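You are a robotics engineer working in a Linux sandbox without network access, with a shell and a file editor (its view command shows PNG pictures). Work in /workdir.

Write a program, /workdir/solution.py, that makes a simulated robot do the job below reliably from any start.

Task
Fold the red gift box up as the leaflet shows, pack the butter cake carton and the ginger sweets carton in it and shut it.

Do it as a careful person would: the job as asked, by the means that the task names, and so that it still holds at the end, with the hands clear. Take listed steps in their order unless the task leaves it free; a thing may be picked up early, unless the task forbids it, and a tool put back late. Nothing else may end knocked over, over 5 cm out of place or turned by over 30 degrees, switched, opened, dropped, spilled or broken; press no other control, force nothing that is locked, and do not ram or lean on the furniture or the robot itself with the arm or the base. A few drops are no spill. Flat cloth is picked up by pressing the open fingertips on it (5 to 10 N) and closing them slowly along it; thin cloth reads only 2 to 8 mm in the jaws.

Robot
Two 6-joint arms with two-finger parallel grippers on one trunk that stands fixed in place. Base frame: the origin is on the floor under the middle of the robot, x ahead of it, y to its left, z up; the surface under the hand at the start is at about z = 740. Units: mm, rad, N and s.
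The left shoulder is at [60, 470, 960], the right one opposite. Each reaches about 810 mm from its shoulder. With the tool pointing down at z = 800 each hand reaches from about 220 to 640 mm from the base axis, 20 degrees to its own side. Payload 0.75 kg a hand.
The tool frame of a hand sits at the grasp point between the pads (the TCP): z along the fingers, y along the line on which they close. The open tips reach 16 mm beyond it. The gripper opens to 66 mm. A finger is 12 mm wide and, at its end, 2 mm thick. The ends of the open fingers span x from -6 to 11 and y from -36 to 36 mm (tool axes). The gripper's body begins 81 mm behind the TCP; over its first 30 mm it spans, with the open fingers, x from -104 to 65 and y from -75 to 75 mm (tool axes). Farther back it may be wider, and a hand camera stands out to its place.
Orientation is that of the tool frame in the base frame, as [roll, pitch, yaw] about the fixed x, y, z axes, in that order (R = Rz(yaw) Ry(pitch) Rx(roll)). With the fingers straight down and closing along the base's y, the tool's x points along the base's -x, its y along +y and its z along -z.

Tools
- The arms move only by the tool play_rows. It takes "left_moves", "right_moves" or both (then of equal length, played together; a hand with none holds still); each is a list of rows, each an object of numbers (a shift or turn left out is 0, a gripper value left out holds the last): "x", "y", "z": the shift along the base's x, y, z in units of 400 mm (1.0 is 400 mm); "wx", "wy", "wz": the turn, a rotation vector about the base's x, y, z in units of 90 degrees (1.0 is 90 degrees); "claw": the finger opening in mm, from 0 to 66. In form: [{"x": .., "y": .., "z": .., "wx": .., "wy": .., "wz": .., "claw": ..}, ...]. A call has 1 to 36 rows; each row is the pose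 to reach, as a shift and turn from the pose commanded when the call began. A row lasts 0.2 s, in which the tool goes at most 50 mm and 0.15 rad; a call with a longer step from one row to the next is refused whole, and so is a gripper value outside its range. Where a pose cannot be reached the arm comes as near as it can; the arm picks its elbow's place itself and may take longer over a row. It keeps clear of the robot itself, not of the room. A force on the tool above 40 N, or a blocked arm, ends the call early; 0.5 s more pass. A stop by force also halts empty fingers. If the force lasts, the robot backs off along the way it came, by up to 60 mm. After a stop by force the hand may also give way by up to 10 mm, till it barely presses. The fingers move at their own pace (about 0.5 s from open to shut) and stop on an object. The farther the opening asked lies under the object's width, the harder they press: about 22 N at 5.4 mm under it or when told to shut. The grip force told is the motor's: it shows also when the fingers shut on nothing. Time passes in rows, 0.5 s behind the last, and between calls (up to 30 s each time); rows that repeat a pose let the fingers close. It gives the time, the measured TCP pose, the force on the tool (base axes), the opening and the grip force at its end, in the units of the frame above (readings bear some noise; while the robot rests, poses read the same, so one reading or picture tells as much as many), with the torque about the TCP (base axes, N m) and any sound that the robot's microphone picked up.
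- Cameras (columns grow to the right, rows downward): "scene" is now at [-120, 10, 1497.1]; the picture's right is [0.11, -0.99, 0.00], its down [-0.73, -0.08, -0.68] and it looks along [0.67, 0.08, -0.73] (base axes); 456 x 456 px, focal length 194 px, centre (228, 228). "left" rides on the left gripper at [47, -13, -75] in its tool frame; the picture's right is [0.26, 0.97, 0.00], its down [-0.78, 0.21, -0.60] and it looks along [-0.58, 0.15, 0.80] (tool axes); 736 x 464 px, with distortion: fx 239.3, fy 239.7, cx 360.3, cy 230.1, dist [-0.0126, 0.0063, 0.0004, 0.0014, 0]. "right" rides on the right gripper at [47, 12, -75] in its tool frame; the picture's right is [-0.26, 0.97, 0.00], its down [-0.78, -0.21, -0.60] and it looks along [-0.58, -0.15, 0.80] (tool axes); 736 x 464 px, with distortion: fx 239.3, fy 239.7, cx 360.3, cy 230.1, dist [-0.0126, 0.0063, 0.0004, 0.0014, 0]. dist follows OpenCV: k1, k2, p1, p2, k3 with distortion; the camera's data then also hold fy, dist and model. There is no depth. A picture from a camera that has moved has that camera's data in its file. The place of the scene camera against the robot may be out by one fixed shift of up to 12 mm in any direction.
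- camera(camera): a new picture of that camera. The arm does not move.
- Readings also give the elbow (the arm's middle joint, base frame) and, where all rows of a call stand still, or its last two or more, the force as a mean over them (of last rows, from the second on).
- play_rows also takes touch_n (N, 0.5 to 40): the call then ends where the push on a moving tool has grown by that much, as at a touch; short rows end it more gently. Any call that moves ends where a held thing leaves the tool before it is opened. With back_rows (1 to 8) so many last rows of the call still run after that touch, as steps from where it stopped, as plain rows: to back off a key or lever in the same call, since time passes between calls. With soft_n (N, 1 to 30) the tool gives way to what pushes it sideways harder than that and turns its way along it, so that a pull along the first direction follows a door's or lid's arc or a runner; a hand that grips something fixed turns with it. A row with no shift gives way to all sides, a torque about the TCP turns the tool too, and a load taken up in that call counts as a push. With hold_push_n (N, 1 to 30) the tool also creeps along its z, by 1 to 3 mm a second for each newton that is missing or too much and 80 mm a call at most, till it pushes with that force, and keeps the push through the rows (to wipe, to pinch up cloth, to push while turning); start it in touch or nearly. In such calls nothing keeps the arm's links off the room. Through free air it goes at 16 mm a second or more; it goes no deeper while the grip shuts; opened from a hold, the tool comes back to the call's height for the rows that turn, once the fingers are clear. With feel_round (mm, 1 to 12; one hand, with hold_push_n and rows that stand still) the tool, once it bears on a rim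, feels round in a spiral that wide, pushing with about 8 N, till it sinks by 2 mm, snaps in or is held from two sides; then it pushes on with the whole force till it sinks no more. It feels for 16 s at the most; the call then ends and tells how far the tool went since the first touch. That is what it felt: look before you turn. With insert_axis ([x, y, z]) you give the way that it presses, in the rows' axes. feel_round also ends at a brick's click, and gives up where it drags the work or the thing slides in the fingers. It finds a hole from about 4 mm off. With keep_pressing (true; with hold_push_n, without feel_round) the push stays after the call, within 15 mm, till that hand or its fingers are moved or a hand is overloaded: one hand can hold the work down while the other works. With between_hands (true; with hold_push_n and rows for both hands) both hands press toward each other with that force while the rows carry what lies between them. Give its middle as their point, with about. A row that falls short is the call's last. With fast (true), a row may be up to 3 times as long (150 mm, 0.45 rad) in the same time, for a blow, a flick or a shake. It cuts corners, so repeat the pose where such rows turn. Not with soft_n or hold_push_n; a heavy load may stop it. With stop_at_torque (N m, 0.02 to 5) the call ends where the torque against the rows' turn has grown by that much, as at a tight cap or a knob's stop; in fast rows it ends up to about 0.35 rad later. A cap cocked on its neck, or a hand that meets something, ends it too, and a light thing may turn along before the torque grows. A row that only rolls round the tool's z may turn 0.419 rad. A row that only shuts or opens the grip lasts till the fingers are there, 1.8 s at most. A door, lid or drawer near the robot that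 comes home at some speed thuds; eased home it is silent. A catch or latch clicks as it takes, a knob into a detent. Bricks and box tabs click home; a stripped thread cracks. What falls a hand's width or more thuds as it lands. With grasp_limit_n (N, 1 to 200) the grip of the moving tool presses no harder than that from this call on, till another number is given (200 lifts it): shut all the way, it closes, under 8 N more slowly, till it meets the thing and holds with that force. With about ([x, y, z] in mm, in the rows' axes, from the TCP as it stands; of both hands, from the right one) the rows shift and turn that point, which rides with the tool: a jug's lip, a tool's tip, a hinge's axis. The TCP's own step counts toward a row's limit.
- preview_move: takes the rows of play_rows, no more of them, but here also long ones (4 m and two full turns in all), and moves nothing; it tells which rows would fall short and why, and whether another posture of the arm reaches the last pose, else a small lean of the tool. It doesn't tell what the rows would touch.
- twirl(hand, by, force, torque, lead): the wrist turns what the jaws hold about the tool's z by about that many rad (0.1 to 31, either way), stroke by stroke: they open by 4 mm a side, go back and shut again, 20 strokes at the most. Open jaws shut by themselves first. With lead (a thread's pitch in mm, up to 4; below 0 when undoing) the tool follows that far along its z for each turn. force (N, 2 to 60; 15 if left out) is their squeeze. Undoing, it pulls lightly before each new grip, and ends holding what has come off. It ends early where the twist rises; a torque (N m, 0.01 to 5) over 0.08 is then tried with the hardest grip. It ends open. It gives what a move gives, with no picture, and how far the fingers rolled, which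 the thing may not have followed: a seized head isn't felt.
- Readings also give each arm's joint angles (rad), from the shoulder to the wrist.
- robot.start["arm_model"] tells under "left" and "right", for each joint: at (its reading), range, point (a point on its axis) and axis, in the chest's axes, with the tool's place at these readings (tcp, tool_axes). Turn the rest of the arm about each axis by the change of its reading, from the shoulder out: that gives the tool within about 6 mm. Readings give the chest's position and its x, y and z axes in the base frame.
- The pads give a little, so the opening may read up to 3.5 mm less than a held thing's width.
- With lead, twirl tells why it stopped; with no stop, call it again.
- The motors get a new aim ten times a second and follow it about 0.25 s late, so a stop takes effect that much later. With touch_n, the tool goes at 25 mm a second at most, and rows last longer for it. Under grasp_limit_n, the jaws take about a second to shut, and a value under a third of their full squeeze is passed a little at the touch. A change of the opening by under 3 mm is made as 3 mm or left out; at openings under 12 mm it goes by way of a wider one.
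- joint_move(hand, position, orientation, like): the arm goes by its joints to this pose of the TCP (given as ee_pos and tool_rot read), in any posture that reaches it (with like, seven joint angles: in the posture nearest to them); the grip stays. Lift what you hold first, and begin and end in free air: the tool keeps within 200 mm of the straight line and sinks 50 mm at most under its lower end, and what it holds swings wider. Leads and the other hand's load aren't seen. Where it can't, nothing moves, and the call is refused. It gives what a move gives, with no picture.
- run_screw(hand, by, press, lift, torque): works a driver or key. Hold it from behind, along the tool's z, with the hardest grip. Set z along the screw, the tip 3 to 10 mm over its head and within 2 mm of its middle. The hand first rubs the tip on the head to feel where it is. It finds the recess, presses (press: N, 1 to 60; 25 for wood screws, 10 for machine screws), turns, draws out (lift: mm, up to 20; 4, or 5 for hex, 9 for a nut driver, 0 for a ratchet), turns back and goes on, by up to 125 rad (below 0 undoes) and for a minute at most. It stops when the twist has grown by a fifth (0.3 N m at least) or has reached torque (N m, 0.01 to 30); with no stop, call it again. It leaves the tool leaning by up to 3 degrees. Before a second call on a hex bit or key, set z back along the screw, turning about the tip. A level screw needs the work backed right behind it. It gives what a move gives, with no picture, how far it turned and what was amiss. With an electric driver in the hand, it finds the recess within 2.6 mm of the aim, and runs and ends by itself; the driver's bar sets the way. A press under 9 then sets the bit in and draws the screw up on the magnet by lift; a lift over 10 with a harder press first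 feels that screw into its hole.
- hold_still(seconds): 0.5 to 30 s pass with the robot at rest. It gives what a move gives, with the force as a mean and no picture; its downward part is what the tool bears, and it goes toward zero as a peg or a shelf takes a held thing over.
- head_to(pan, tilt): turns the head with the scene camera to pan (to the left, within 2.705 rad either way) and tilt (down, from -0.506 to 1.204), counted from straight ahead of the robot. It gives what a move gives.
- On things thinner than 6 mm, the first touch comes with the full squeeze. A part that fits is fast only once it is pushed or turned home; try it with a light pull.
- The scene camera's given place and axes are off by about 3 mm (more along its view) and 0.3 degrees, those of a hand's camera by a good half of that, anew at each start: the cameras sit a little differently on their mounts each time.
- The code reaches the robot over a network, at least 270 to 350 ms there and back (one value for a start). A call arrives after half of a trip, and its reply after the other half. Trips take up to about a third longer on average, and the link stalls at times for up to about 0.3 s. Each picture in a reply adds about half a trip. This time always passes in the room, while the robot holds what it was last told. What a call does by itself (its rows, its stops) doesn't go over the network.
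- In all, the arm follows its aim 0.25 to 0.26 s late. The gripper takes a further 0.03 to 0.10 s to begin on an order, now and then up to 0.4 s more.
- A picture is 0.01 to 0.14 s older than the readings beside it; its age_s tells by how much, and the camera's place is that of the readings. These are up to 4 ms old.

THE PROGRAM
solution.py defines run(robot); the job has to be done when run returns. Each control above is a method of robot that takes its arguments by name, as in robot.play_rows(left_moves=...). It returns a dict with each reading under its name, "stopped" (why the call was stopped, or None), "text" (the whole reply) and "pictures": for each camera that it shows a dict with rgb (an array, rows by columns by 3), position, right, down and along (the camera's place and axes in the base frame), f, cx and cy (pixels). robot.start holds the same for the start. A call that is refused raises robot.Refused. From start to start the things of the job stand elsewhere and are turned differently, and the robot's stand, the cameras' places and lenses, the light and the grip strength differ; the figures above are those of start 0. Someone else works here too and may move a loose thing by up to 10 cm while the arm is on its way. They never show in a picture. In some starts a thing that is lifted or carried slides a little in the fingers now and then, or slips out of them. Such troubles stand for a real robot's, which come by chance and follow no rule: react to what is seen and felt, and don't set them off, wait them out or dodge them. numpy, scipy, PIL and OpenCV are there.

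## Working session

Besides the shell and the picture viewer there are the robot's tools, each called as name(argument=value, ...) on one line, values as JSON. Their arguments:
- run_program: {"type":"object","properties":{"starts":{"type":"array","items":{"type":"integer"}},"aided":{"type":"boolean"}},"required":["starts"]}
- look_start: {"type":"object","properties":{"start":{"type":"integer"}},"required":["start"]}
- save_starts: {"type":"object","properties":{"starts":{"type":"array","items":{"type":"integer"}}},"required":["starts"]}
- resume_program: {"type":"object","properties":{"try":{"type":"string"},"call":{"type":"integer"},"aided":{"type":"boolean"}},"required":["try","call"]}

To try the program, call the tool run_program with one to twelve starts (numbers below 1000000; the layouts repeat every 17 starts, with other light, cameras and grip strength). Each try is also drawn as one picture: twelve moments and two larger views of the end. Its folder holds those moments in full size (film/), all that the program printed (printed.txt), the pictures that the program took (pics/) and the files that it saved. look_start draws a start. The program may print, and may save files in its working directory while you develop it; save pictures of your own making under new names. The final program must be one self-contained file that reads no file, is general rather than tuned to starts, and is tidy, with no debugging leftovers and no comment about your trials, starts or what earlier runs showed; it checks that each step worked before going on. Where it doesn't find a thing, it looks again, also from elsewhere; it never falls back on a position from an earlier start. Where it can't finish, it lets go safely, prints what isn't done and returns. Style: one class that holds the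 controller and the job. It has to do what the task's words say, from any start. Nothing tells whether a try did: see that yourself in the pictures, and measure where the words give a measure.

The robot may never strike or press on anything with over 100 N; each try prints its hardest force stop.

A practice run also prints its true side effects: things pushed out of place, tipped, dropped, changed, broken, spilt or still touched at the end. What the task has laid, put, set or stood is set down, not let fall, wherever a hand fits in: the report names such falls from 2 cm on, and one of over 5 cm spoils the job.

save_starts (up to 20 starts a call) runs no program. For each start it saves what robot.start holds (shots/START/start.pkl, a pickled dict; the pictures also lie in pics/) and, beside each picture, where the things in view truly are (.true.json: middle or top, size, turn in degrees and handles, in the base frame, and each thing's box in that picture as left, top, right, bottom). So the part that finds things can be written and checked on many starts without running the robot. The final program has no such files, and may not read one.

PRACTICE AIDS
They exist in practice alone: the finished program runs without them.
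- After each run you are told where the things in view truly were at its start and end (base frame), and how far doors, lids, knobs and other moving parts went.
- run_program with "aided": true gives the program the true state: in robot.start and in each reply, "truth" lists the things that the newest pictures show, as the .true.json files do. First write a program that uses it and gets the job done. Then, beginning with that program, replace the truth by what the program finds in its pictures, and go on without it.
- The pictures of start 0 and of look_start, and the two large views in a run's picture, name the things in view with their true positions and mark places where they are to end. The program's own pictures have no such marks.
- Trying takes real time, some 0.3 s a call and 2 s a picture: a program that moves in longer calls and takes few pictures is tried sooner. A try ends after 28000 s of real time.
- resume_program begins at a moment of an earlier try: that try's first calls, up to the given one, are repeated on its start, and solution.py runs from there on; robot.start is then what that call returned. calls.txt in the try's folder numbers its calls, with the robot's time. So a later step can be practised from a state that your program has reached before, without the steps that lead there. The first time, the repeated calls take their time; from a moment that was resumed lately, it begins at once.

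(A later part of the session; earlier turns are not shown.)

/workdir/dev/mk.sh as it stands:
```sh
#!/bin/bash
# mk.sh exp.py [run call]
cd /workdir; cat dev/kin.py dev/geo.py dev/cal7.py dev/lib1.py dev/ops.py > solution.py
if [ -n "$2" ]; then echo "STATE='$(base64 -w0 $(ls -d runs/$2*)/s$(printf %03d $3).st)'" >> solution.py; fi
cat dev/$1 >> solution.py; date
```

```bash
cd /workdir; cat src/e_job.py; cat t/x2.py; cat t/mk.sh
```

```text
    # ------------------------------------------------------------ holding the box

    def rest(self, *hands):
        """Lets go of the box and takes the hands to where their cameras overlook it."""
        for hand in hands:
            if self.duty[hand]:
                self.shift(hand, (TABLE + 115 - self.goal[hand].point[2]) * UP)
                self.duty[hand] = None
            if not self.resting(hand):
                self.travel(hand, LOOKOUT[hand])

    def resting(self, hand):
        return self.goal[hand] is LOOKOUT[hand]

    def pin(self, hand, spot, firm=14):
        """Pins the card to the table with the fingertips."""
        x, y, heading, tilt, claw = spot

        def at(height, push=0):
            return hand_pose(self.box, hand, [x, y, 3 + height], aim(heading, tilt, 180), claw, force=-push * UP)

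        if self.duty[hand] != spot:
            self.travel(hand, at(115))
            self.look()
            self.duty[hand] = spot
            self.go(hand, [at(115), at(14)])
        self.go(hand, [at(14), at(2)] + [at(0, share * firm) for share in (0.25, 0.5, 0.75, 1)], 8)

    def hold(self, hand, spot, place):
        """Has one hand pin the box at a place on the table, sliding it there if need be."""
        if self.duty[hand] != spot:
            self.rest(*HANDS)
            self.pin(hand, spot)
        for _ in range(3):
            if apart(self.box, place) > 8:
                self.slide([hand], {**place, "yaw": self.box["yaw"]})
                self.shift(hand, 18 * UP)
                self.look()
                self.pin(hand, spot)
        self.look()

    def slide(self, hands, place):
        """Moves hands that hold the box so that it comes to a place on the table."""
        middle = np.array([self.box["x"], self.box["y"], 0])
        way = np.array([place[key] - self.box[key] for key in ("x", "y", "yaw")])
        way += np.clip(way, -DRAG_LAG, DRAG_LAG)
        self.box.update(place)

        def carried(pose, x, y, yaw):
            return pose._replace(point=rot_z(yaw) @ (pose.point - middle) + middle + [x, y, 0],
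                                 axes=rot_z(yaw) @ pose.axes)

        self.move([{hand: carried(self.goal[hand], *(share * way)) for hand in hands}
                   for share in (0.25, 0.5, 0.75, 1)], 6)

    def square_blank(self):
        """Draws the flat blank to the middle with one hand and turns it square with both."""
        room = min(shape[:, 0].min() for shape in box_shapes(self.box)) - PLATFORM[:, 0].max()
        self.hold("left" if self.box["y"] > 0 else "right", ON_SIDE_WALL, {"x": self.box["x"] - max(room, 0), "y": 0})
        for _ in range(4):
            skew = self.box["yaw"] - NEAR_PLACE["yaw"]
            if abs(skew) < 2.5:
                break
            for hand in HANDS:
                self.pin(hand, ON_SIDE_WALL, 14 if skew * SIGN[hand] > 0 else 7)
            self.slide(HANDS, NEAR_PLACE)
            for hand in HANDS:
                self.shift(hand, 18 * UP)
            self.look()
        self.rest(*HANDS)

    # ------------------------------------------------------------ folding the tray

    def flick(self, hand, name, edge, firm):
        """Presses a fingertip against a panel's cut edge and lifts it until it stays off the table."""
        pose, panel = self.poser(hand), name.replace(hand, "left")
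        outward = PANELS[panel].outward
        tool = aim(90, 14, -80) if name == "front" else aim(0, 14, -90)
        start = max(self.box[name], 0)
        depth = outside(panel, {panel: start}, *edge)[2]

        def at(angle, inward=0, upward=0, shift=NOTHING):
            axes = folded({panel: angle})[panel][0]
            return pose(outside(panel, {panel: angle}, *edge) + depth * tool[:, 2] + shift, tool, 66, 1,
                        axes @ (upward * UP - inward * outward))

        self.travel(hand, at(start, shift=9 * outward + 115 * UP))
        self.go(hand, [at(start, shift=9 * outward + 12 * UP)])
        self.go(hand, [at(start, 0, -1, 7 * outward), at(start, 0.3 * firm, -1), at(start, 0.6 * firm)], 4)
        self.go(hand, [at(start + rise, firm * min(1, 0.6 + rise / 75), firm * min(0.22, rise / 80))
                       for rise in (5, 10, 15, 20, 30, 40, 50, 60)], 6)
        self.shift(hand, 25 * outward + 25 * UP)
        self.shift(hand, 40 * UP)

    def fold_back_wall(self):
        """Takes the back wall by its ear and folds it well past upright."""
        pose = self.poser("left")

        def scoop(x, z):
            return pose([x, 98, z], rot_y(48) @ aim(-24, 90, -90), 40, 1)

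        def grip(back, claw=0):
            ear, = blend([(0, 48), (90, 0), (146, -25)], back)
            axes, shift = folded({"back": back, "left back ear": ear})["left back ear"]
            return pose(axes @ [-110, 98, 0] + shift, axes @ aim(-24, 90, -90), claw)

        self.travel("left", scoop(-158, 90), flipped=True)
        self.go("left", [scoop(-158, 25)])
        self.go("left", [scoop(-152, 9), scoop(-128, 9), grip(0, 16)], 6)
        self.go("left", [grip(0)] * 4, grasp_limit_n=200)
        self.rest("right")
        self.go("left", [grip(back) for back in range(10, 81, 10)], 8)
        self.slide(["left"], FAR_PLACE)
        self.go("left", [grip(back) for back in (90, 100, 110, 120, 130, 140, 148)], 7)
        self.go("left", [grip(130), grip(115), grip(100), grip(97, 15), grip(90, 25), grip(78, 30)], 7)
        self.shift("left", [-80, 0, 70])

    def fold_front_wall(self):
        pose = self.poser("left")

        def at(angle, depth=14, push=0, inward=0, shift=NOTHING):
            heading, tilt = blend([(50, 90, 14), (110, 40, 25)], angle)
            claw, = blend([(80, 66), (120, 30)], angle)
            _, along, normal = rot_x(-angle).T
            way_in = aim(90, 14)[:, 2] if angle < 76 else along
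            force = inward * along + push * normal
            return pose(outside("front", {"front": angle}, -52, -119.5) + depth * way_in + shift,
                        aim(heading, tilt, heading - 170), claw, 1, force + [0.4 * force[1], 0, 0])

        start = self.box["front"]
        under = min(14, outside("front", {"front": start}, 0, -119.5)[2] - 5)
        strokes = [(start + 8, under, 1.5, 2), (45, 15, 2.5, 1.5), (60, 15, 3, 1), (75, 14, 3.5), (90, 13, 4), (105, 12, 5),
                   (120, 11, 5.5), (135, 10, 6), (145, 10, 7)]
        self.travel("left", at(start, shift=[0, -10, 110]))
        self.go("left", [at(start, under, shift=[0, -10, 0])], 15)
        self.go("left", [at(start, under, 0, 1)] + [at(*stroke) for stroke in strokes if stroke[0] >= start + 8], 6)
        self.go("left", [at(135, push=3), at(115), at(90), at(70)], 9)
        self.shift("left", 65 * UP)

    def fold_ear(self, hand, wall):
        """Folds an ear in against its wall, so that it springs back to about a right angle."""
        pose, panel = self.poser(hand), f"left {wall} ear"

        def at(angle, gap=0, push=0, shift=NOTHING):
            tool = aim(*blend(EAR_AIMS[wall], angle))
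            point, way = against(panel, {wall: self.box[wall], panel: angle}, -130, 74 * PANELS[wall].outward[1], tool,
                                 gap=gap)
            return pose(point + shift, tool, force=push * way)

        self.travel(hand, at(0, 10, shift=[-45, -30 if wall == "back" else 0, 60]))
        self.go(hand, [at(-10, 10, shift=[-40, 0, 10]), at(-10, 8)])
        self.go(hand, [at(angle, push=1 + angle / 90) for angle in (0, 20, 40, 60, 75, 90, 110, 130, 150, 160, 168)], 9)
        self.go(hand, [at(angle) for angle in (150, 130, 110, 90)] + [at(80, 5), at(80, 5, shift=[-60, 0, 60])], 14)

    def raise_side(self, hand):
        """Reaches under a side flap and folds the outer wall up."""
        pose = self.poser(hand)

        def at(outer, bend, radius, tilt=45, push=0, shift=NOTHING):
            folds = {"left outer": outer, "left top": 0.2 * bend, "left inner": 0.8 * bend}
            return pose(outside("left inner", folds, -INNER_HINGE - radius, -25) + shift, aim(0, tilt, -90), 66, 1,
                        push * rot_y(outer + bend)[:, 2])

        self.travel(hand, at(0, 0, 75, shift=80 * UP))
        self.go(hand, [at(0, 0, 75, shift=30 * UP), at(0, 0, 68, shift=9 * UP)], 12)
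        self.go(hand, [at(0, 0, 48, shift=9 * UP), at(3, 25, 40), at(20, 32, 25, 45, 1), at(45, 34, 18, 50, 2),
                       at(60, 34, 16, 55, 2), at(75, 34, 14, 60, 2), at(90, 34, 12, 65, 2)], 8)
        self.go(hand, [at(75, 30, 14, 60), at(45, 25, 18, 55), at(45, 25, 18, 55, shift=[-70, 0, 10])], 14)

    def press_ears(self, hand):
        """Presses down on the ears of one side, which pulls the front and back walls upright."""
        pose = self.poser(hand)

        def at(height, claw, push=0):
            return pose([-90, 0, height], rot_x(blend([(16, 5), (66, 0)], claw)[0]) @ aim(0, 15), claw, force=-push * UP)

        self.travel(hand, at(125, 66))
        self.look()
        self.duty[hand] = "ears"
        self.go(hand, [at(125, 66), at(74, 66)])
        self.go(hand, [at(66, 66, 3), at(63, 60, 4), at(59, 48, 5), at(56, 36, 6), at(53, 26, 8), at(51, 16, 10)], 3)

    def press_ridge(self, hand, y=-15, claw=56):
        """Holds the box down by the top of a locked side wall."""
        pose = self.poser(hand)

        def at(x, height, tilt=70, push=0):
            return pose([x, y, height], aim(0, tilt), claw, force=-push * UP)

        self.travel(hand, at(-120, 120, 60))
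        self.look()
        self.duty[hand] = "ridge"
        self.go(hand, [at(-120, 120, 60), at(-78, 85)])
        self.go(hand, [at(-78, 72, push=4)] + [at(-78, 70, push=13)] * 2, 4)

    def lock_side(self, hand):
        """Rolls the inner wall over the ears and rocks it until its tabs click into the floor."""
        pose = self.poser(hand)

        def behind(outer, top, inner, radius=10, tilt=62, push=0, shift=NOTHING):
            folds = {"left outer": outer, "left top": top, "left inner": inner}
            point, way = against("left inner", folds, -INNER_HINGE - radius, -20, aim(0, tilt), 40)
            return pose(point + shift, aim(0, tilt), 40, force=push * way)

        def iron(x, z, push, inward, tilt):
            return pose([x, -20, z], aim(0, tilt), 40, force=[inward, 0, -push])

        def astride(x, z, tilt, push=0, claw=None, reach=None):
            claw = (x + 95.5) / cos_sin(tilt)[0] if claw is None else claw
            lean, = blend([(15, 14), (48, 0)], tilt)
            return pose([x, -20, z], rot_x(lean) @ aim(0, tilt, -90), claw, -1, -push * UP, reach)

        self.travel(hand, pose([-230, 0, 130], aim(0, 50), 40))
        self.go(hand, [behind(45, 3, 22, shift=[-45, 0, 25]), behind(45, 3, 22, shift=[-22, 0, 0])])
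        self.go(hand, [behind(45, 3, 22), behind(75, 8, 26, 12, 70, 2), behind(90, 12, 30, 14, 77, 4)], 10)
        self.go(hand, [iron(-76, 80, 6, 2, 77), iron(-74, 74, 12, 1, 77), iron(-73, 68, 16, 1, 62)], 4)
        self.go(hand, [iron(-73, 65, 17, 1, 55), iron(-74, 62, 17, 1, 47), iron(-76, 60, 17, 1, 40)], 4)
        self.go(hand, [iron(-76, 62, 10, 0, 40), iron(-76, 72, 3, 0, 45), iron(-85, 92, 0, 0, 55),
                       iron(-135, 92, 0, 0, 60), pose([-165, -20, 90], aim(0, 55, -30), 40),
                       astride(-150, 80, 50, claw=45)], 14)
        self.go(hand, [astride(-125, 78, 50, claw=45), astride(-100, 85, 50, claw=45), astride(-75, 80, 48, 1, 38),
                       astride(-66, 66, 28, 4)], 6)
        self.go(hand, [astride(-65, 56, 22, 6), astride(-66, 48, 15, 7), astride(-70, 42, 8, 7),
                       astride(-74, 32, 0, 4, 24), astride(-74, 24, -20, 2, 35)], 4)
        self.go(hand, [astride(-78, 24, -20, 4, 0, 28)] * 3, 5)
        clicks = self.clicks
        for _ in range(3):
            self.go(hand, [astride(-85, 24, -20, 2, 24), astride(-85, 24, 3, 2, 14)], 4)
            if self.clicks > clicks:
                break
            self.go(hand, [astride(-85, 24, 3, 4, 0, 10)] * 3, 5)
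            self.go(hand, [astride(-85, 24, -6, 10, 0, 12), astride(-85, 24, -16, 12, 0, 18)], 3)
        self.go(hand, [astride(-82, 24, -3, 2, 24)] * 2 + [astride(-75, 24, 0, 0, 30), astride(-75, 110, 0, 0, 30)], 10)
def run(robot):
    j=Dev(robot); r=j.robot; j.TRUST=True
    def T(w): log('==',w,r.calls,round(j.reading['time']),' '.join(f'{short(k)}={v:.0f}' for k,v in r.true.items() if abs(v)>2))
    def flick(h,n,e,f,need=14):
        for i in range(3):
            j.flick(h,n,e,f*(1+.2*i)); j.rest(h); j.look({n:25}); T('flick '+n)
            if j.box[n]>=need: return
        raise RuntimeError('no lift')
    side=lambda h,*a:{f'{h} {n}':v for n,v in zip(('outer','top','inner'),a)}
    try:
        j.calibrate(); j.square_blank(); j.look(); T('drag')
        j.hold('right',ON_BACK_WALL,NEAR_PLACE); flick('left','left back ear',(-141.8,80),6)
        j.fold_back_wall(); j.rest('left'); j.look({'back':70,'left back ear':-4}); T('back')
        j.hold('right',ON_REAR_FLOOR,FAR_PLACE); flick('left','front',(-52,-119.5),8); j.fold_front_wall(); j.rest('left'); j.look({'front':68}); T('front')
        require(min(j.box['front'],j.box['back'])>55,'walls')
        for h,spot in(('left',ON_REAR_FLOOR),('right',BETWEEN_EARS)):
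            for w in('back','front')[::SIGN[h]]: j.hold(OTHER[h],spot,FAR_PLACE if w=='front' else WORK_PLACE); j.fold_ear(h,w); j.rest(h); j.look({f'{h} {w} ear':88}); T('ear')
        for h in HANDS[::-1]:
            j.hold(OTHER[h],BETWEEN_EARS,WORK_PLACE); flick(h,h+' inner',(-223.4,0),9); j.raise_side(h); j.rest(h); j.look(side(h,45,2,23)); T('side')
        j.rest(*HANDS); j.look(); j.press_ears('right'); j.look({'front':88,'back':88}); T('press'); j.lock_side('left'); j.rest(*HANDS); j.look(side('left',90,83,97)); T('lock')
        require(j.box['left outer']>80,'lock')
        j.press_ridge('left'); j.look(); j.lock_side('right'); j.rest(*HANDS); j.look(side('right',90,83,97)); T('lock')
    except RuntimeError as e: log('FAIL',e)
#!/bin/bash
# mk.sh exp.py [run call]
cd /workdir; cat src/[a-y]_*.py t/devtail.py > solution.py
if [ -n "$2" ]; then echo "STATE='$(base64 -w0 $(ls -d runs/$2*)/s$(printf %03d $3).st)'" >> solution.py; fi
cat t/$1 >> solution.py; python3 -m py_compile solution.py; date
```

```bash
cd /workdir; cat src/b_vision.py; cat src/d_seeing.py
```

```text
# ---------------------------------------------------------------- pictures

Camera = namedtuple("Camera", "lens position axes")

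# What a picture says about a thing: its colour's strength, where it is, and where it surely is not.
View = namedtuple("View", "camera tint thing clear")


def camera_of(picture):
    u, _, v = np.linalg.svd(np.array([picture["right"], picture["down"], picture["along"]]).T)
    return Camera(picture, np.array(picture["position"], float), u @ v)


def nudged(camera, change):
    return Camera(camera.lens, camera.position + change[:3], to_matrix(np.radians(change[3:])) @ camera.axes)


def difference(camera, other):
    return np.r_[camera.position - other.position, np.degrees(to_vector(camera.axes @ other.axes.T))]


def depth_of(camera, points):
    return (points - camera.position) @ camera.axes[:, 2]


def project(camera, points):
    lens, local = camera.lens, (points - camera.position) @ camera.axes
    x, y = (local[..., i] / np.maximum(local[..., 2], 2) for i in (0, 1))
    if "dist" in lens:
        k1, k2, p1, p2, k3 = lens["dist"]
        r = np.minimum(x * x + y * y, 5)
        gain = 1 + r * (k1 + r * (k2 + r * k3)) + 2 * np.clip(p1 * y + p2 * x, -0.02, 0.02)
        x, y = x * gain + p2 * r, y * gain + p1 * r
    return np.stack([lens["cx"] + lens["f"] * x, lens["cy"] + lens.get("fy", lens["f"]) * y], -1) - 0.5


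def silhouette(camera, shapes, shrink=1):
    """Mask of convex point sets as a camera sees them."""
    height, width = camera.lens["rgb"].shape[:2]
    mask = np.zeros((height // shrink, width // shrink), np.uint8)
    points = np.vstack(shapes)
    pixels = np.round(((project(camera, points) + 0.5) / shrink - 0.5) * 16).astype(np.int32)
    cuts = np.cumsum([len(shape) for shape in shapes])[:-1]
    for shape, ahead in zip(np.split(pixels, cuts), np.split(depth_of(camera, points) > 8, cuts)):
        if ahead.sum() > 2:
            cv2.fillConvexPoly(mask, cv2.convexHull(shape[ahead]), 1, shift=4)
    return mask


def grown(mask, pixels):
    return cv2.dilate(mask.astype(np.uint8), cv2.getStructuringElement(cv2.MORPH_ELLIPSE, (2 * pixels + 1,) * 2)) > 0


def sample(image, pixels, how=cv2.INTER_NEAREST):
    pixels = pixels.astype(np.float32)
    return cv2.remap(image.astype(np.float32), pixels[..., 0], pixels[..., 1], how)


def balanced(rgb):
    """The picture's channels, scaled so that the wooden table top reads 1 in each."""
    image = rgb.astype(np.float32)
    r, g, b = image.transpose(2, 0, 1)
    wood = (g > 60) & (r > 1.02 * g) & (r < 1.5 * g) & (b > 0.55 * g) & (b < 0.88 * g) & (r < 253)
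    level = np.median(image[wood], 0) if wood.sum() > 500 else np.array([190, 160, 120], np.float32)
    return (image / level).transpose(2, 0, 1)


def card_view(camera, hidden):
    r, g, b = balanced(camera.lens["rgb"])
    redness = (r - g) / (r + g + 0.12)
    card = (redness > 0.24) & ~hidden
    return View(camera, r - g, card, (redness < 0.14) & (g > 0.22) & ~hidden)


def misfit(views, shapes_of, shrink):
    """A cost of a state: the area where its shapes cover clear ground, less that where they cover the thing."""
    scores = []
    for view in views:
        scale = shrink if "dist" in view.camera.lens else 1
        score = view.clear.astype(np.float32) - view.thing
        size = (score.shape[1] // scale, score.shape[0] // scale)
        scores.append((view.camera, scale, cv2.resize(score, size, interpolation=cv2.INTER_AREA)))

    def cost(state):
        shapes = shapes_of(state)
        return sum(score[silhouette(camera, shapes, scale) > 0].sum() for camera, scale, score in scores)
    return cost


def descend(cost, state, steps, rounds=(1, 1, 0.5, 0.5, 0.25)):
    """Lowers a cost by trying steps of one value of the state after another."""
    best = cost(state)
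    for scale in rounds:
        for key, step in steps.items():
            for trial in [{**state, key: state[key] + n * step * scale} for n in (-1, 1, -2, 2, -3, 3)]:
                value = cost(trial) if key not in PANELS or -30 <= trial[key] <= 135 else np.inf
                if value < best:
                    best, state = value, trial
    return state


def edge_offsets(view, pixels, normals, reach):
    """How far along each normal the card's edge lies in the picture, and whether one was found."""
    steps = np.arange(-reach - 3, reach + 3.1, 0.5)
    line = pixels[:, None] + normals[:, None] * steps[:, None]
    card, clear = sample(view.thing, line) > 0, sample(view.clear, line) > 0
    tint = sample(view.tint, line, cv2.INTER_LINEAR)
    crossing = card[:, :-12] & card[:, 2:-10] & clear[:, 10:-2] & clear[:, 12:]
    fall = np.where(crossing, tint[:, 4:-8] - tint[:, 8:-4], -1) / (1 + (steps[6:-6] / (reach + 3)) ** 2)
    best, rows = fall.argmax(1), np.arange(len(pixels))
    profile = tint[rows[:, None], best[:, None] + np.arange(13)]
    inner, outer = profile[:, :2].mean(1, keepdims=True), profile[:, -2:].mean(1, keepdims=True)
    covered = np.clip((profile - outer) / np.maximum(inner - outer, 1e-3), -0.2, 1.2)
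    return steps[best + 6] + (covered.sum(1) - 6.5) * 0.5, fall[rows, best] > 0


def edge_equations(view, camera, state, reach):
    """The outline samples found in a view: their numbers, places, pixel gradients and pixel misses."""
    points, axes = rim(state)
    facing = np.sign(((camera.position - points) * axes[..., 2]).sum(1))
    points = points + HALF_CARD * facing[:, None] * axes[..., 2]
    outward = np.einsum("nij,nj->ni", axes, RIM_NORMAL)
    pixels = project(camera, points)
    slopes = np.stack([project(camera, points + step) - pixels for step in 0.1 * np.eye(3)], -1) / 0.1
    tangents = np.einsum("nij,nj->ni", slopes, np.cross(axes[..., 2], outward))
    normals = tangents[:, ::-1] * [1, -1] / (np.linalg.norm(tangents, axis=1, keepdims=True) + 1e-9)
    normals *= np.sign(np.einsum("ni,nij,nj->n", normals, slopes, outward))[:, None]
    covered = sample(silhouette(camera, box_shapes(state)), pixels[:, None] + normals[:, None] * [[2.5], [4], [-2.5]])
    offsets, found = edge_offsets(view, pixels, normals, reach)
    used = np.flatnonzero(found & (covered == [0, 0, 1]).all(1) & (depth_of(camera, points) > 30))
    return used, points[used], np.einsum("ni,nij->nj", normals, slopes)[used], offsets[used]


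def fit_outline(views, guess, spread, camera_spread, reaches):
    """Fits the box's state and the cameras' poses to the card's outline.

    Returns the state, the cameras, and the information matrix of the fitted values and then the poses.
    """
    keys, state, cameras = list(spread), dict(guess), [view.camera for view in views]
    weight = 1 / np.r_[list(spread.values()), np.tile(np.repeat(camera_spread, 3), len(views))] ** 2
    for reach in reaches:
        moved = np.concatenate([[state[key] - guess[key] for key in keys]]
                               + [difference(camera, view.camera) for camera, view in zip(cameras, views)])
        information, pull = np.diag(weight), -weight * moved
        origin = rim(state)[0]
        motions = [(rim({**state, key: state[key] + 0.1})[0] - origin) / 0.1 for key in keys]
        for number, (view, camera) in enumerate(zip(views, cameras)):
            span = reach if "dist" in camera.lens else max(2, reach // 3)
            used, points, gradients, misses = edge_equations(view, camera, state, span)
            rows, first = np.zeros((len(used), len(weight))), len(keys) + 6 * number
            for column, motion in enumerate(motions):
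                rows[:, column] = (gradients * motion[used]).sum(1)
            rows[:, first:first + 6] = -np.c_[gradients, np.radians(np.cross(points - camera.position, gradients))]
            noise = 0.4 ** 2 + 0.5 ** 2 * (gradients ** 2).sum(1)
            trust = 0.25 / noise / (1 + misses ** 2 / (2 * noise + (span / 4) ** 2)) ** 2
            information += rows.T @ (rows * trust[:, None])
            pull += rows.T @ (trust * misses)
        change = np.linalg.solve(information, pull)
        state.update({key: state[key] + step for key, step in zip(keys, change)})
        cameras = [nudged(camera, step) for camera, step in zip(cameras, change[len(keys):].reshape(-1, 6))]
    return state, cameras, information


def agreement(views, shapes):
    """The share of the shapes' visible area that shows the thing's colour, in the view where it is least."""
    masks = [silhouette(view.camera, shapes) > 0 for view in views]
    counts = [(view.thing[mask].sum(), view.clear[mask].sum()) for view, mask in zip(views, masks)]
    return min([right / (right + wrong) for right, wrong in counts if right + wrong > 40], default=0)


def fit_box(views, guesses, moved):
    """The box's state near the best of some guesses, and how well the views agree; `moved` folds may be far off."""
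    cost = misfit(views, box_shapes, 2)
    steps = {"x": 5, "y": 5, "yaw": 2, **dict.fromkeys(moved, 12)}
    state = min((descend(cost, guess, steps) for guess in guesses), key=cost)
    spread = {"x": 8, "y": 8, "yaw": 4, **{name: 10 if name in moved else 3 for name in FOLDS}}
    state, cameras, _ = fit_outline(views, state, spread, (0.5, 0.1), (12, 8, 6, 4, 3))
    return state, agreement([view._replace(camera=camera) for view, camera in zip(views, cameras)], box_shapes(state))


# A map of the table top from above.
CELL = 4
GROUND = np.stack(np.meshgrid(np.arange(120, 840, CELL), np.arange(-700, 700, CELL), [TABLE], indexing="ij"), -1)[:, :, 0]


def ground_mask(shapes):
    mask = np.zeros(GROUND.shape[:2], np.uint8)
    for shape in shapes:
        cells = (shape[:, 1::-1] - GROUND[0, 0, 1::-1]) / CELL
        cv2.fillConvexPoly(mask, cv2.convexHull(np.round(cells * 16).astype(np.int32)), 1, shift=4)
    return mask > 0


def search_table(view, shapes_of, state, yaws):
    """Finds the place and turn on the table at which a thing best explains a view from afar."""
    pixels, eye = project(view.camera, GROUND), view.camera.position
    score = sample(view.thing, pixels) - sample(view.clear, pixels)
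    anchor = np.array(GROUND.shape[:2]) // 2
    middle, found = GROUND[tuple(anchor)], []
    for yaw in yaws:
        shapes = shapes_of({**state, "x": middle[0], "y": middle[1], "yaw": yaw})
        stamp = ground_mask([eye + (s - eye) * (TABLE - eye[2]) / (s[:, 2:] - eye[2]) for s in shapes])
        match = cv2.filter2D(score, -1, stamp.astype(np.float32), anchor=(int(anchor[1]), int(anchor[0])),
                             borderType=cv2.BORDER_CONSTANT)
        x, y, _ = GROUND[np.unravel_index(match.argmax(), match.shape)]
        found.append((match.max(), x, y, yaw))
    return {**state, **dict(zip(("x", "y", "yaw"), max(found)[1:]))}


# ---------------------------------------------------------------- calibration

# How far off the readings may be: an arm's six joints, then its camera's shift and turn; the scene camera's alone.
ARM_SPREAD = np.repeat([2, 2, 1.8, 0.17], 3)
SCENE_SPREAD = np.repeat([8, 0.4], 3)

# A camera's pose as the robot tells it and as the flat blank shows it.
Sighting = namedtuple("Sighting", "name joints told seen weight")


def corrected(camera, name, joints, offsets):
    """A camera's true pose, given the offsets of its arm's joints and of its mount."""
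    if name not in HANDS:
        return nudged(camera, offsets)
    tcp, axes = forward(name, joints[name])
    mount = nudged(Camera(camera.lens, (camera.position - tcp) @ axes, axes.T @ camera.axes), offsets[6:])
    tcp, axes = forward(name, joints[name] + np.radians(offsets[:6]))
    return Camera(camera.lens, tcp + axes @ mount.position, axes @ mount.axes)


def fit_offsets(sightings, blank):
    """The offsets and the blank's true place that explain the sightings, and the largest miss that is left."""
    spread = np.r_[ARM_SPREAD, ARM_SPREAD, SCENE_SPREAD, 30, 30, 5]
    middle = np.array([blank["x"], blank["y"], TABLE])

    def offsets_of(values):
        return dict(zip((*HANDS, "scene"), np.split(values, [12, 24, 30])))

    def misses(values):
        offsets, shift, turn = offsets_of(values), np.r_[values[30:32], 0], rot_z(values[32])
        return np.concatenate([values / spread] + [
            s.weight @ difference(corrected(s.told, s.name, s.joints, offsets[s.name]),
                                  Camera(None, turn @ (s.seen.position - middle) + middle + shift, turn @ s.seen.axes))
            for s in sightings])

    fit = least_squares(misses, np.zeros(len(spread)), x_scale=spread, loss="soft_l1", f_scale=2, ftol=1e-4)
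    place = {key: blank[key] + change for key, change in zip(("x", "y", "yaw"), fit.x[30:])}
    return offsets_of(fit.x), place, np.abs(fit.fun).max()



    # ------------------------------------------------------------ seeing

    def snapshot(self, name):
        """A new picture's camera, and the pixels that the robot itself hides."""
        told = camera_of(self.robot.camera(camera=name)["pictures"][name])
        camera = corrected(told, name, {hand: self.read_joints(hand) for hand in HANDS}, self.offsets[name])
        hulls = [hull for hand in HANDS for hull in arm_hulls(hand, self.true_joints(hand), self.opening(hand))]
        if name in HANDS:
            return camera, grown(silhouette(camera, hulls), 4)
        return camera, grown(silhouette(camera, hulls + [PLATFORM]), 1)

    def find_blank(self):
        for pan in (0, 0.4, -0.4):
            self.robot.head_to(pan=pan, tilt=1.0)
            view = card_view(*self.snapshot("scene"))
            guess = search_table(view, box_shapes, self.box, range(-270, 90, 6))
            blank = fit_outline([view], guess, {"x": 20, "y": 20, "yaw": 10}, (0.1, 0.01), (12, 9, 6, 6))[0]
            if agreement([view], box_shapes(blank)) > 0.9:
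                return blank
        raise RuntimeError("the flat box is not in sight")

    def sight(self, name, blank):
        """Locates a camera by the flat blank's outline; gives no sighting if too little of it fits."""
        view = card_view(*self.snapshot(name))
        _, (seen,), information = fit_outline([view], blank, {}, (20, 3), (36, 24, 16, 10, 6, 4, 3, 3))
        if agreement([view._replace(camera=seen)], box_shapes(blank)) < 0.93:
            return []
        noise = np.linalg.inv(information) + np.diag(np.repeat([0.3, 0.05], 3)) ** 2
        return [Sighting(name, {hand: self.read_joints(hand) for hand in HANDS}, camera_of(seen.lens), seen,
                         np.linalg.cholesky(np.linalg.inv(noise)).T)]

    def calibrate(self):
        """Learns where the hands and cameras truly are by viewing the flat blank from several sides."""
        for _ in range(3):
            self.rest(*HANDS)
            blank = self.find_blank()
            sightings = self.sight("scene", blank)
            for hand in HANDS:
                sightings += self.sight(hand, blank)
                for point, axes, flipped in SURVEY:
                    self.travel(hand, hand_pose(FAR_PLACE, hand, point, axes, 66), flipped)
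                    sightings += self.sight(hand, blank)
                self.rest(hand)
            offsets, place, miss = fit_offsets(sightings + self.sight("scene", blank), blank)
            if len(sightings) > 2 * len(SURVEY) and miss < 8:
                self.offsets = offsets
                self.box.update(place)
                return
        raise RuntimeError("the views of the flat box do not agree")

    def look(self, expected=()):
        """Updates the box's state from the head's and the resting hands' cameras, given the folds just made."""
        views = [card_view(*self.snapshot(name)) for name in ("scene", *filter(self.resting, HANDS))]
        guesses = [self.box, {**self.box, **expected}] if expected else [self.box]
        state, fit = fit_box(views, guesses, expected)
        if fit < 0.94:
            turns = self.box["yaw"] + np.arange(-48, 49, 6)
            state, fit = fit_box(views, [search_table(views[0], box_shapes, g, turns) for g in guesses], FOLDS)
        require(fit > 0.8, "the box is not to be made out")
        self.box.update(state)
```

```bash
cd /workdir; cat t/devtail.py t/common.py t/ed.py t/lg.sh t/fake.py t/f1.py t/f2.py
```

```text
import pickle, base64, time, traceback, sys, zlib
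np.set_printoptions(suppress=True, linewidth=220, precision=1)
STATE = None
def log(*a):
    with open('log.txt', 'a') as f: print(*a, file=f)
def key_of(n):
    n = n.replace('red gift box ', '')
    for a, b in ((' wall top', ' top'), (' wall', ''), (' flap', ''), ('lid wing', 'wing')): n = n.replace(a, b)
    return n
def short(k): return k[0].upper() if ' ' not in k and k in PANELS else k if ' ' not in k else ''.join(w[0] for w in k.split())
class Spy:
    def __init__(s, robot):
        s.robot = robot; s.start = robot.start; s.Refused = robot.Refused; s.calls = 0; s.job = None
        s.true = {**dict.fromkeys(FOLDS, 0), 'x': 0, 'y': 0, 'yaw': 0, 'tilt': 0}; s.told = dict(s.true); s.things = {}; s.fresh = set(); s.note(robot.start)
    def note(s, r):
        s.fresh = set()
        for t in r.get('truth', []):
            if t['name'] == 'red gift box': s.true.update(x=t['centre'][0], y=t['centre'][1], yaw=t['yaw'], tilt=t['tilt'])
            elif 'now' in t: s.true[key_of(t['name'])] = t['now']; s.fresh.add(key_of(t['name']))
            else: s.things[t['name']] = t
    def news(s):
        c = [k for k in s.true if abs(s.true[k] - s.told[k]) > 1.4]; s.told.update({k: s.true[k] for k in c})
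        return ' '.join(f'{short(k)}={s.true[k]:.0f}' for k in c)
    def __getattr__(s, name):
        def f(**kw):
            try: r = getattr(s.robot, name)(**kw)
            except s.Refused as e: s.calls += 1; log(s.calls, 'REFUSED', name, str(e)[:160]); raise
            s.calls += 1; s.note(r)
            if name == 'camera':
                p = r['pictures'][kw['camera']]; j = s.job
                pickle.dump(dict(pictures=r['pictures'], true=dict(s.true), things=dict(s.things), last=j.reading, box=dict(j.box), offsets=j.offsets), open(f"p{s.calls:03d}_{kw['camera']}.pkl", 'wb'))
            else:
                extra = [l[:130] for l in r['text'].split('\n') if not l.startswith(('left_', 'right_', 'time', 'chest', 'head', 'left joints', 'right joints', 'stops so far'))]
                if extra: log(s.calls, '!!', name, extra)
            return r
        return f
class Dev(GiftBoxJob):
    def __init__(s, robot):
        spy = Spy(robot); super().__init__(spy); spy.job = s
        if STATE:
            a, b = pickle.loads(zlib.decompress(base64.b64decode(STATE))); s.__dict__.update(a); spy.__dict__.update(b); s.goal, s.command = ({h: LOOKOUT[h] if g is None else Pose(*g) for h, g in d.items()} for d in (s.goal, s.command))
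    def save(s):
        a = {k: v for k, v in s.__dict__.items() if k not in ('robot', 'views')}; a['goal'], a['command'] = ({h: None if g is LOOKOUT[h] else tuple(g) for h, g in d.items()} for d in (s.goal, s.command))
        a['reading'] = {k: v for k, v in s.reading.items() if k not in ('pictures', 'truth')}
        open(f's{s.robot.calls:03d}.st', 'wb').write(zlib.compress(pickle.dumps((a, {k: getattr(s.robot, k) for k in ('calls', 'true', 'told', 'things')}))))
    def where(s):
        f = sys._getframe(2)
        while f.f_code.co_name in ('go', 'shift', '<lambda>', 'settle'): f = f.f_back
        return f.f_code.co_name
    def move(s, targets, pace, **o):
        w = s.where()
        try: super().move(targets, pace, **o)
        finally:
          for hand, g in targets[-1].items():
            p, R = forward(hand, s.true_joints(hand)); B = rot_z(s.box['yaw']) * [-SIGN[hand], 1, 1]; t = p + R @ g.pivot
            i = lambda v: ','.join(f'{x:.0f}'.replace('-0', '0') for x in v); n = s.robot.news()
            if n or w not in ('travel', 'rest', 'pin', 'hold'): log(s.robot.calls, w, hand[0].upper(), i((t - [s.box['x'], s.box['y'], TABLE]) @ B), 'e' + i((t - g.point) @ B), 'F' + i(np.array(s.reading[hand + '_contact_force']) @ B), f'c{s.opening(hand):.0f}', '|', n)
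        s.save()
    def travel(s, hand, pose, flipped=False):
        super().travel(hand, pose, flipped); n = s.robot.news(); s.save()
        if n: log(s.robot.calls, s.where(), 'TRAVEL', hand, n)
    TRUST = False
    def calibrate(s):
        super().calibrate(); s.bias = {k: s.box[k] - s.robot.true[k] for k in s.box}; log('cal', np.array([s.bias[k] for k in ('x', 'y', 'yaw')])); s.save()
    def look(s, expected=()):
        pickle.dump((dict(s.box), expected), open(f'l{s.robot.calls + 1:03d}.pkl', 'wb'))
        super().look(expected); T = s.robot.true
        bad = {short(k): round(s.box[k] - T[k] - s.bias[k]) for k in s.box if abs(s.box[k] - T[k] - s.bias[k]) > (8 if k in FOLDS else 2.5)}
        if bad and T['x']: log(s.robot.calls, 'LOOK off', bad)
        if s.TRUST: s.box.update({k: float(T[k]) for k in FOLDS})
        s.save()
import sys,glob,pickle,json,time,os
sys.path.insert(0,'/workdir/dev')
exec(open('/workdir/src/a_geometry.py').read()+open('/workdir/src/b_vision.py').read()+open('/workdir/src/c_motion.py').read())
from sheet import sheet,gam,load
np.set_printoptions(suppress=True,linewidth=200,precision=1)
def key_of(n):
    n=n.replace('red gift box ','')
    for a,b in((' wall top',' top'),(' wall',''),(' flap',''),('lid wing','wing')): n=n.replace(a,b)
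    return n
def true_state(truth,state=None):
    s=dict(state or dict.fromkeys(FOLDS,0))
    for t in truth:
        if t['name']=='red gift box': s.update(x=t['centre'][0],y=t['centre'][1],yaw=t['yaw'])
        elif 'now' in t: s[key_of(t['name'])]=t['now']
    return s
def draw(camera,shapes,zoom=1,color=(0,255,255),im=None):
    if im is None: im=cv2.resize(gam(camera.lens['rgb']),None,fx=zoom,fy=zoom,interpolation=cv2.INTER_CUBIC)
    for s in shapes:
        if depth_of(camera,s).min()>5:
            p=np.round(((project(camera,s)+.5)*zoom-.5)*16).astype(np.int32)
            cv2.polylines(im,[cv2.convexHull(p)],True,color,1,cv2.LINE_AA,4)
    return im
def rj(last,h): s=SIGN[h]; return np.array(last[h+'_joint angles'])[[0,1,3,4,5,6]]*[s,1,1,s,1,s]
def view_of(r,off,make=card_view):
    h=r['cam']; raw=camera_of(r['pic']); cam=corrected(raw,h,{k:rj(r['last'],k) for k in HANDS},off[h])
    hulls=sum((arm_hulls(k,rj(r['last'],k)+np.radians(off[k][:6]),r['last'][k+'_gripper_width']) for k in HANDS),[])
    return make(cam,grown(silhouette(cam,hulls+[PLATFORM]*(h=='scene')),1 if h=='scene' else 4))
import zlib
def st(run,n): return pickle.loads(zlib.decompress(open(glob.glob(f'/workdir/runs/{run}*')[0]+f'/s{n:03d}.st','rb').read()))
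def looks(run,pat='p*'):
    G=[]
    for r in load(run,pat):
        if not r['offsets']['left'].any(): continue
        r['n']=int(r['file'][1:4])
        if G and G[-1][-1]['n']==r['n']-1 and r['cam']!='scene': G[-1].append(r)
        else: G.append([r])
    return G
def short(k): return k[0].upper() if ' ' not in k and k in PANELS else k if ' ' not in k else ''.join(w[0] for w in k.split())
def shot(v,shapes):
    c=v.camera; z=1 if 'dist' in c.lens else 4; im=gam(c.lens['rgb']); u=~v.thing&~v.clear; im[u]=im[u]//2+np.uint8([0,0,80]); im=draw(c,shapes,z,im=cv2.resize(im,None,fx=z,fy=z))
    if z>1: x,y=(project(c,np.array([400,0,780]))*z).astype(int); im=im[y-232:y+232,x-368:x+368]
    return im
def sub(f,a,b,n=1):
    import glob; f=glob.glob(f'/workdir/src/{f}_*.py')[0] if len(f)==1 else f
    s=open(f).read(); assert s.count(a)>=1 and (n==0 or s.count(a)==n),(f,s.count(a),a[:70]); open(f,'w').write(s.replace(a,b))
#!/bin/bash
# lg.sh RUN FROMCALL [TOCALL] [grep -v pattern]
for d in /workdir/runs/$1*; do echo "# $(basename $d)"; awk -v a=$2 -v b=${3:-9999} '{if($1+0>0)n=$1; if(n>=a&&n<=b)print}' $d/log.txt | sed 's/fold_//' | grep -Ev "${4:-zzzz}" | cut -c1-125; done
import sys,glob,pickle
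exec(''.join(open(f).read() for f in sorted(glob.glob('/workdir/src/[a-y]_*.py'))))
from scipy.spatial import ConvexHull
np.set_printoptions(suppress=True,linewidth=200,precision=0)
NAMES=['f+','f-','rail','body','cam','d405']
@lru_cache(None)
def parts(hand,c):
    s=SIGN[hand]
    P=[finger_points(c,f)+TIP+[0,f*c/2,0] for f in(1,-1)]+[corners((-35,25),(-73,73),(-100,-75)),corners((-35,30),(-32,32),(-230,-100)),corners((25,66),(12*s-16,12*s+16),(-100,-68)),corners((-110,-35),(-21,21),(-140,-95))]
    out=[]
    for p in P:
        H=ConvexHull(p); v=p[H.vertices]
        if len(p)==8: q=np.array([a+(b-a)*t for a in v for b in v for t in np.linspace(0,.5,6)]); q=np.unique(q.round(1),axis=0)
        else: q=p[::7]
        out.append((np.unique(H.equations.round(4),axis=0),np.vstack([q,v])))
    return out
def panel_points(state):
    P=[];N=[]
    for n,(A,s) in folded(state).items():
        o=PANELS[n].outline; g=np.array([(x,y) for x in np.linspace(o[:,0].min()+.1,o[:,0].max()-.1,11) for y in np.linspace(o[:,1].min()+.1,o[:,1].max()-.1,11) if cv2.pointPolygonTest(o.astype(np.float32),(x,y),False)>=0])
        P.append(g@A[:,:2].T+s); N+=[n]*len(g)
    return np.vstack(P),N
class Stub:
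    Refused=KeyError
    def __init__(s): s.start=pickle.load(open('/workdir/shots/7/start.pkl','rb')); s.r={**s.start,'text':'','stopped':None}; s.t=0
    def put(s,h,q):
        g=SIGN[h]; p,R=forward(h,q); s.r[h+'_joint angles']=np.insert(q*[g,1,1,g,1,g],2,0); s.r[h+'_ee_pos']=p; s.r[h+'_tool_rot']=Rotation.from_matrix(R).as_euler('xyz')
    def play_rows(s,**k):
        for h in HANDS:
            if h+'_moves' in k: s.put(h,s.job.joints[h]); s.r[h+'_gripper_width']=k[h+'_moves'][-1]['claw']; s.t+=.2*len(k[h+'_moves'])+.9
        return s.r
    def joint_move(s,hand,**k): s.put(hand,s.job.joints[hand]); s.t+=2.5; return s.r
    def __getattr__(s,n): return lambda **k:s.r
class Fake(GiftBoxJob):
    def __init__(s): r=Stub(); super().__init__(r); r.job=s; s.rep={}; s.key=None; s.swinging=False; s.claw=None; s.seen=set()
    def look(s,*a,**k): pass
    def sight(s,*a): return []
    def note(s,k,d,lim):
        if d<lim: s.rep[k]=min(s.rep.get(k,999),int(round(d)))
    def check(s,h,q):
        o=OTHER[h]; p,R=forward(h,q); po,Ro=forward(o,s.joints[o]); c=s.claw if s.claw is not None else s.goal[h].claw
        if s.key!=tuple(s.box.values()): s.key=tuple(s.box.values()); s.pp=panel_points(s.box)
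        s.note('margin%d'%(1+np.minimum(q-JOINT_MIN,JOINT_MAX-q).argmin()),np.degrees(joint_margin(q)),5)
        if not s.swinging: s.note('sing',abs(np.degrees(q[4])),8)
        B=(s.pp[0]-p)@R; O=[((x@Ro.T+po)-p)@R for _,x in parts(o,int(round(s.goal[o].claw/6)*6))]
        for n,(E,x) in zip(NAMES,parts(h,int(round(c/6)*6))):
            w=x@R.T+p; s.note(n+'/platform',np.hypot(np.maximum(w[:,0]-173,0),np.maximum(w[:,2]-833,0)).min(),10); s.note(n+'/leaflet',555-w[:,0].max(),0)
            if n[0]!='f' or s.swinging:
                s.note(n+'/table',w[:,2].min()-740,8); d=(B@E[:,:3].T+E[:,3]).max(1); s.note(n+'/'+s.pp[1][d.argmin()],d.min(),12 if s.swinging else 3)
            if np.linalg.norm(p-po)<400:
                for m,y in zip(NAMES,O): s.note(n+'/'+m,(y@E[:,:3].T+E[:,3]).max(1).min(),12 if s.swinging else 6)
    def order(s,h,q,force=NOTHING):
        if s.swinging:
            for x in np.linspace(s.joints[h],q,8): s.check(h,x)
        else: s.claw=sys._getframe(1).f_locals['pose'].claw; s.check(h,q); s.claw=None
        return super().order(h,q,force)
    def flush(s,h,w):
        f=sys._getframe(2)
        while f.f_code.co_name in('go','shift','rest','slide'): w+=' '+f.f_code.co_name; f=f.f_back
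        if s.rep: print(f.f_code.co_name,'+%d'%(f.f_lineno-f.f_code.co_firstlineno),h[0],w,' '.join(f'{k}={v}' for k,v in s.rep.items()))
        s.rep={}
    def move(s,t,pace,**o):
        try: super().move(t,pace,**o)
        finally: s.flush(list(t[0])[0],'')
    def travel(s,h,pose,flipped=False):
        s.swinging=True; g=s.go; s.go=lambda *a:None; b=s.joints[h][4]<0; super().travel(h,pose,flipped); del s.go; s.swinging=False
        if s.joints[h][4]<0 and not b: s.rep['flipped']=1
        s.flush(h,'travel')
from fake import *
j=Fake(); j.rest(*HANDS); U=lambda **k:j.box.update({n.replace('_',' '):v for n,v in k.items()})
for h in HANDS:
    for p,a,f in SURVEY: j.travel(h,hand_pose(FAR_PLACE,h,p,a,66),f); print(np.degrees(j.joints[h]))
    j.rest(h)
N={**WORK_PLACE,'x':295}; j.box.update(N)
j.hold('right',ON_BACK_WALL,N); j.flick('left','left back ear',(-141.8,80),6); j.rest('left'); U(left_back_ear=20)
j.fold_back_wall(); U(back=70,left_back_ear=0); j.rest('left')
j.hold('right',ON_REAR_FLOOR,FAR_PLACE); j.flick('left','front',(-52,-119.5),10); U(front=20); j.rest('left'); j.fold_front_wall(); U(front=70); j.rest('left')
for h,spot in(('left',ON_REAR_FLOOR),('right',BETWEEN_EARS)):
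    j.hold(OTHER[h],spot,FAR_PLACE)
    for w in('back','front'): j.fold_ear(h,w); j.box[f'{h} {w} ear']=88; j.rest(h)
for h in HANDS[::-1]:
    j.hold(OTHER[h],BETWEEN_EARS,WORK_PLACE); j.flick(h,h+' inner',(-223.4,0),10); j.box[h+' inner']=22; j.rest(h); j.raise_side(h); j.box[h+' outer']=45; j.rest(h)
j.rest(*HANDS); j.press_ears('right'); U(front=88,back=88); j.lock_side('left'); U(left_outer=90,left_top=90,left_inner=90); j.rest(*HANDS)
j.press_ridge('left'); j.lock_side('right'); U(right_outer=90,right_top=90,right_inner=90); j.rest(*HANDS)
print(j.robot.t)
from fake import *
import json
for n in range(17):
    t=[t for t in json.load(open(f'/workdir/shots/{n}/pics/000_scene.true.json'))['things'] if t['name']=='red gift box'][0]
    j=Fake(); j.box.update(x=t['centre'][0],y=t['centre'][1],yaw=t['yaw']); j.rest(*HANDS); print(n,end=' '); j.square_blank()
```

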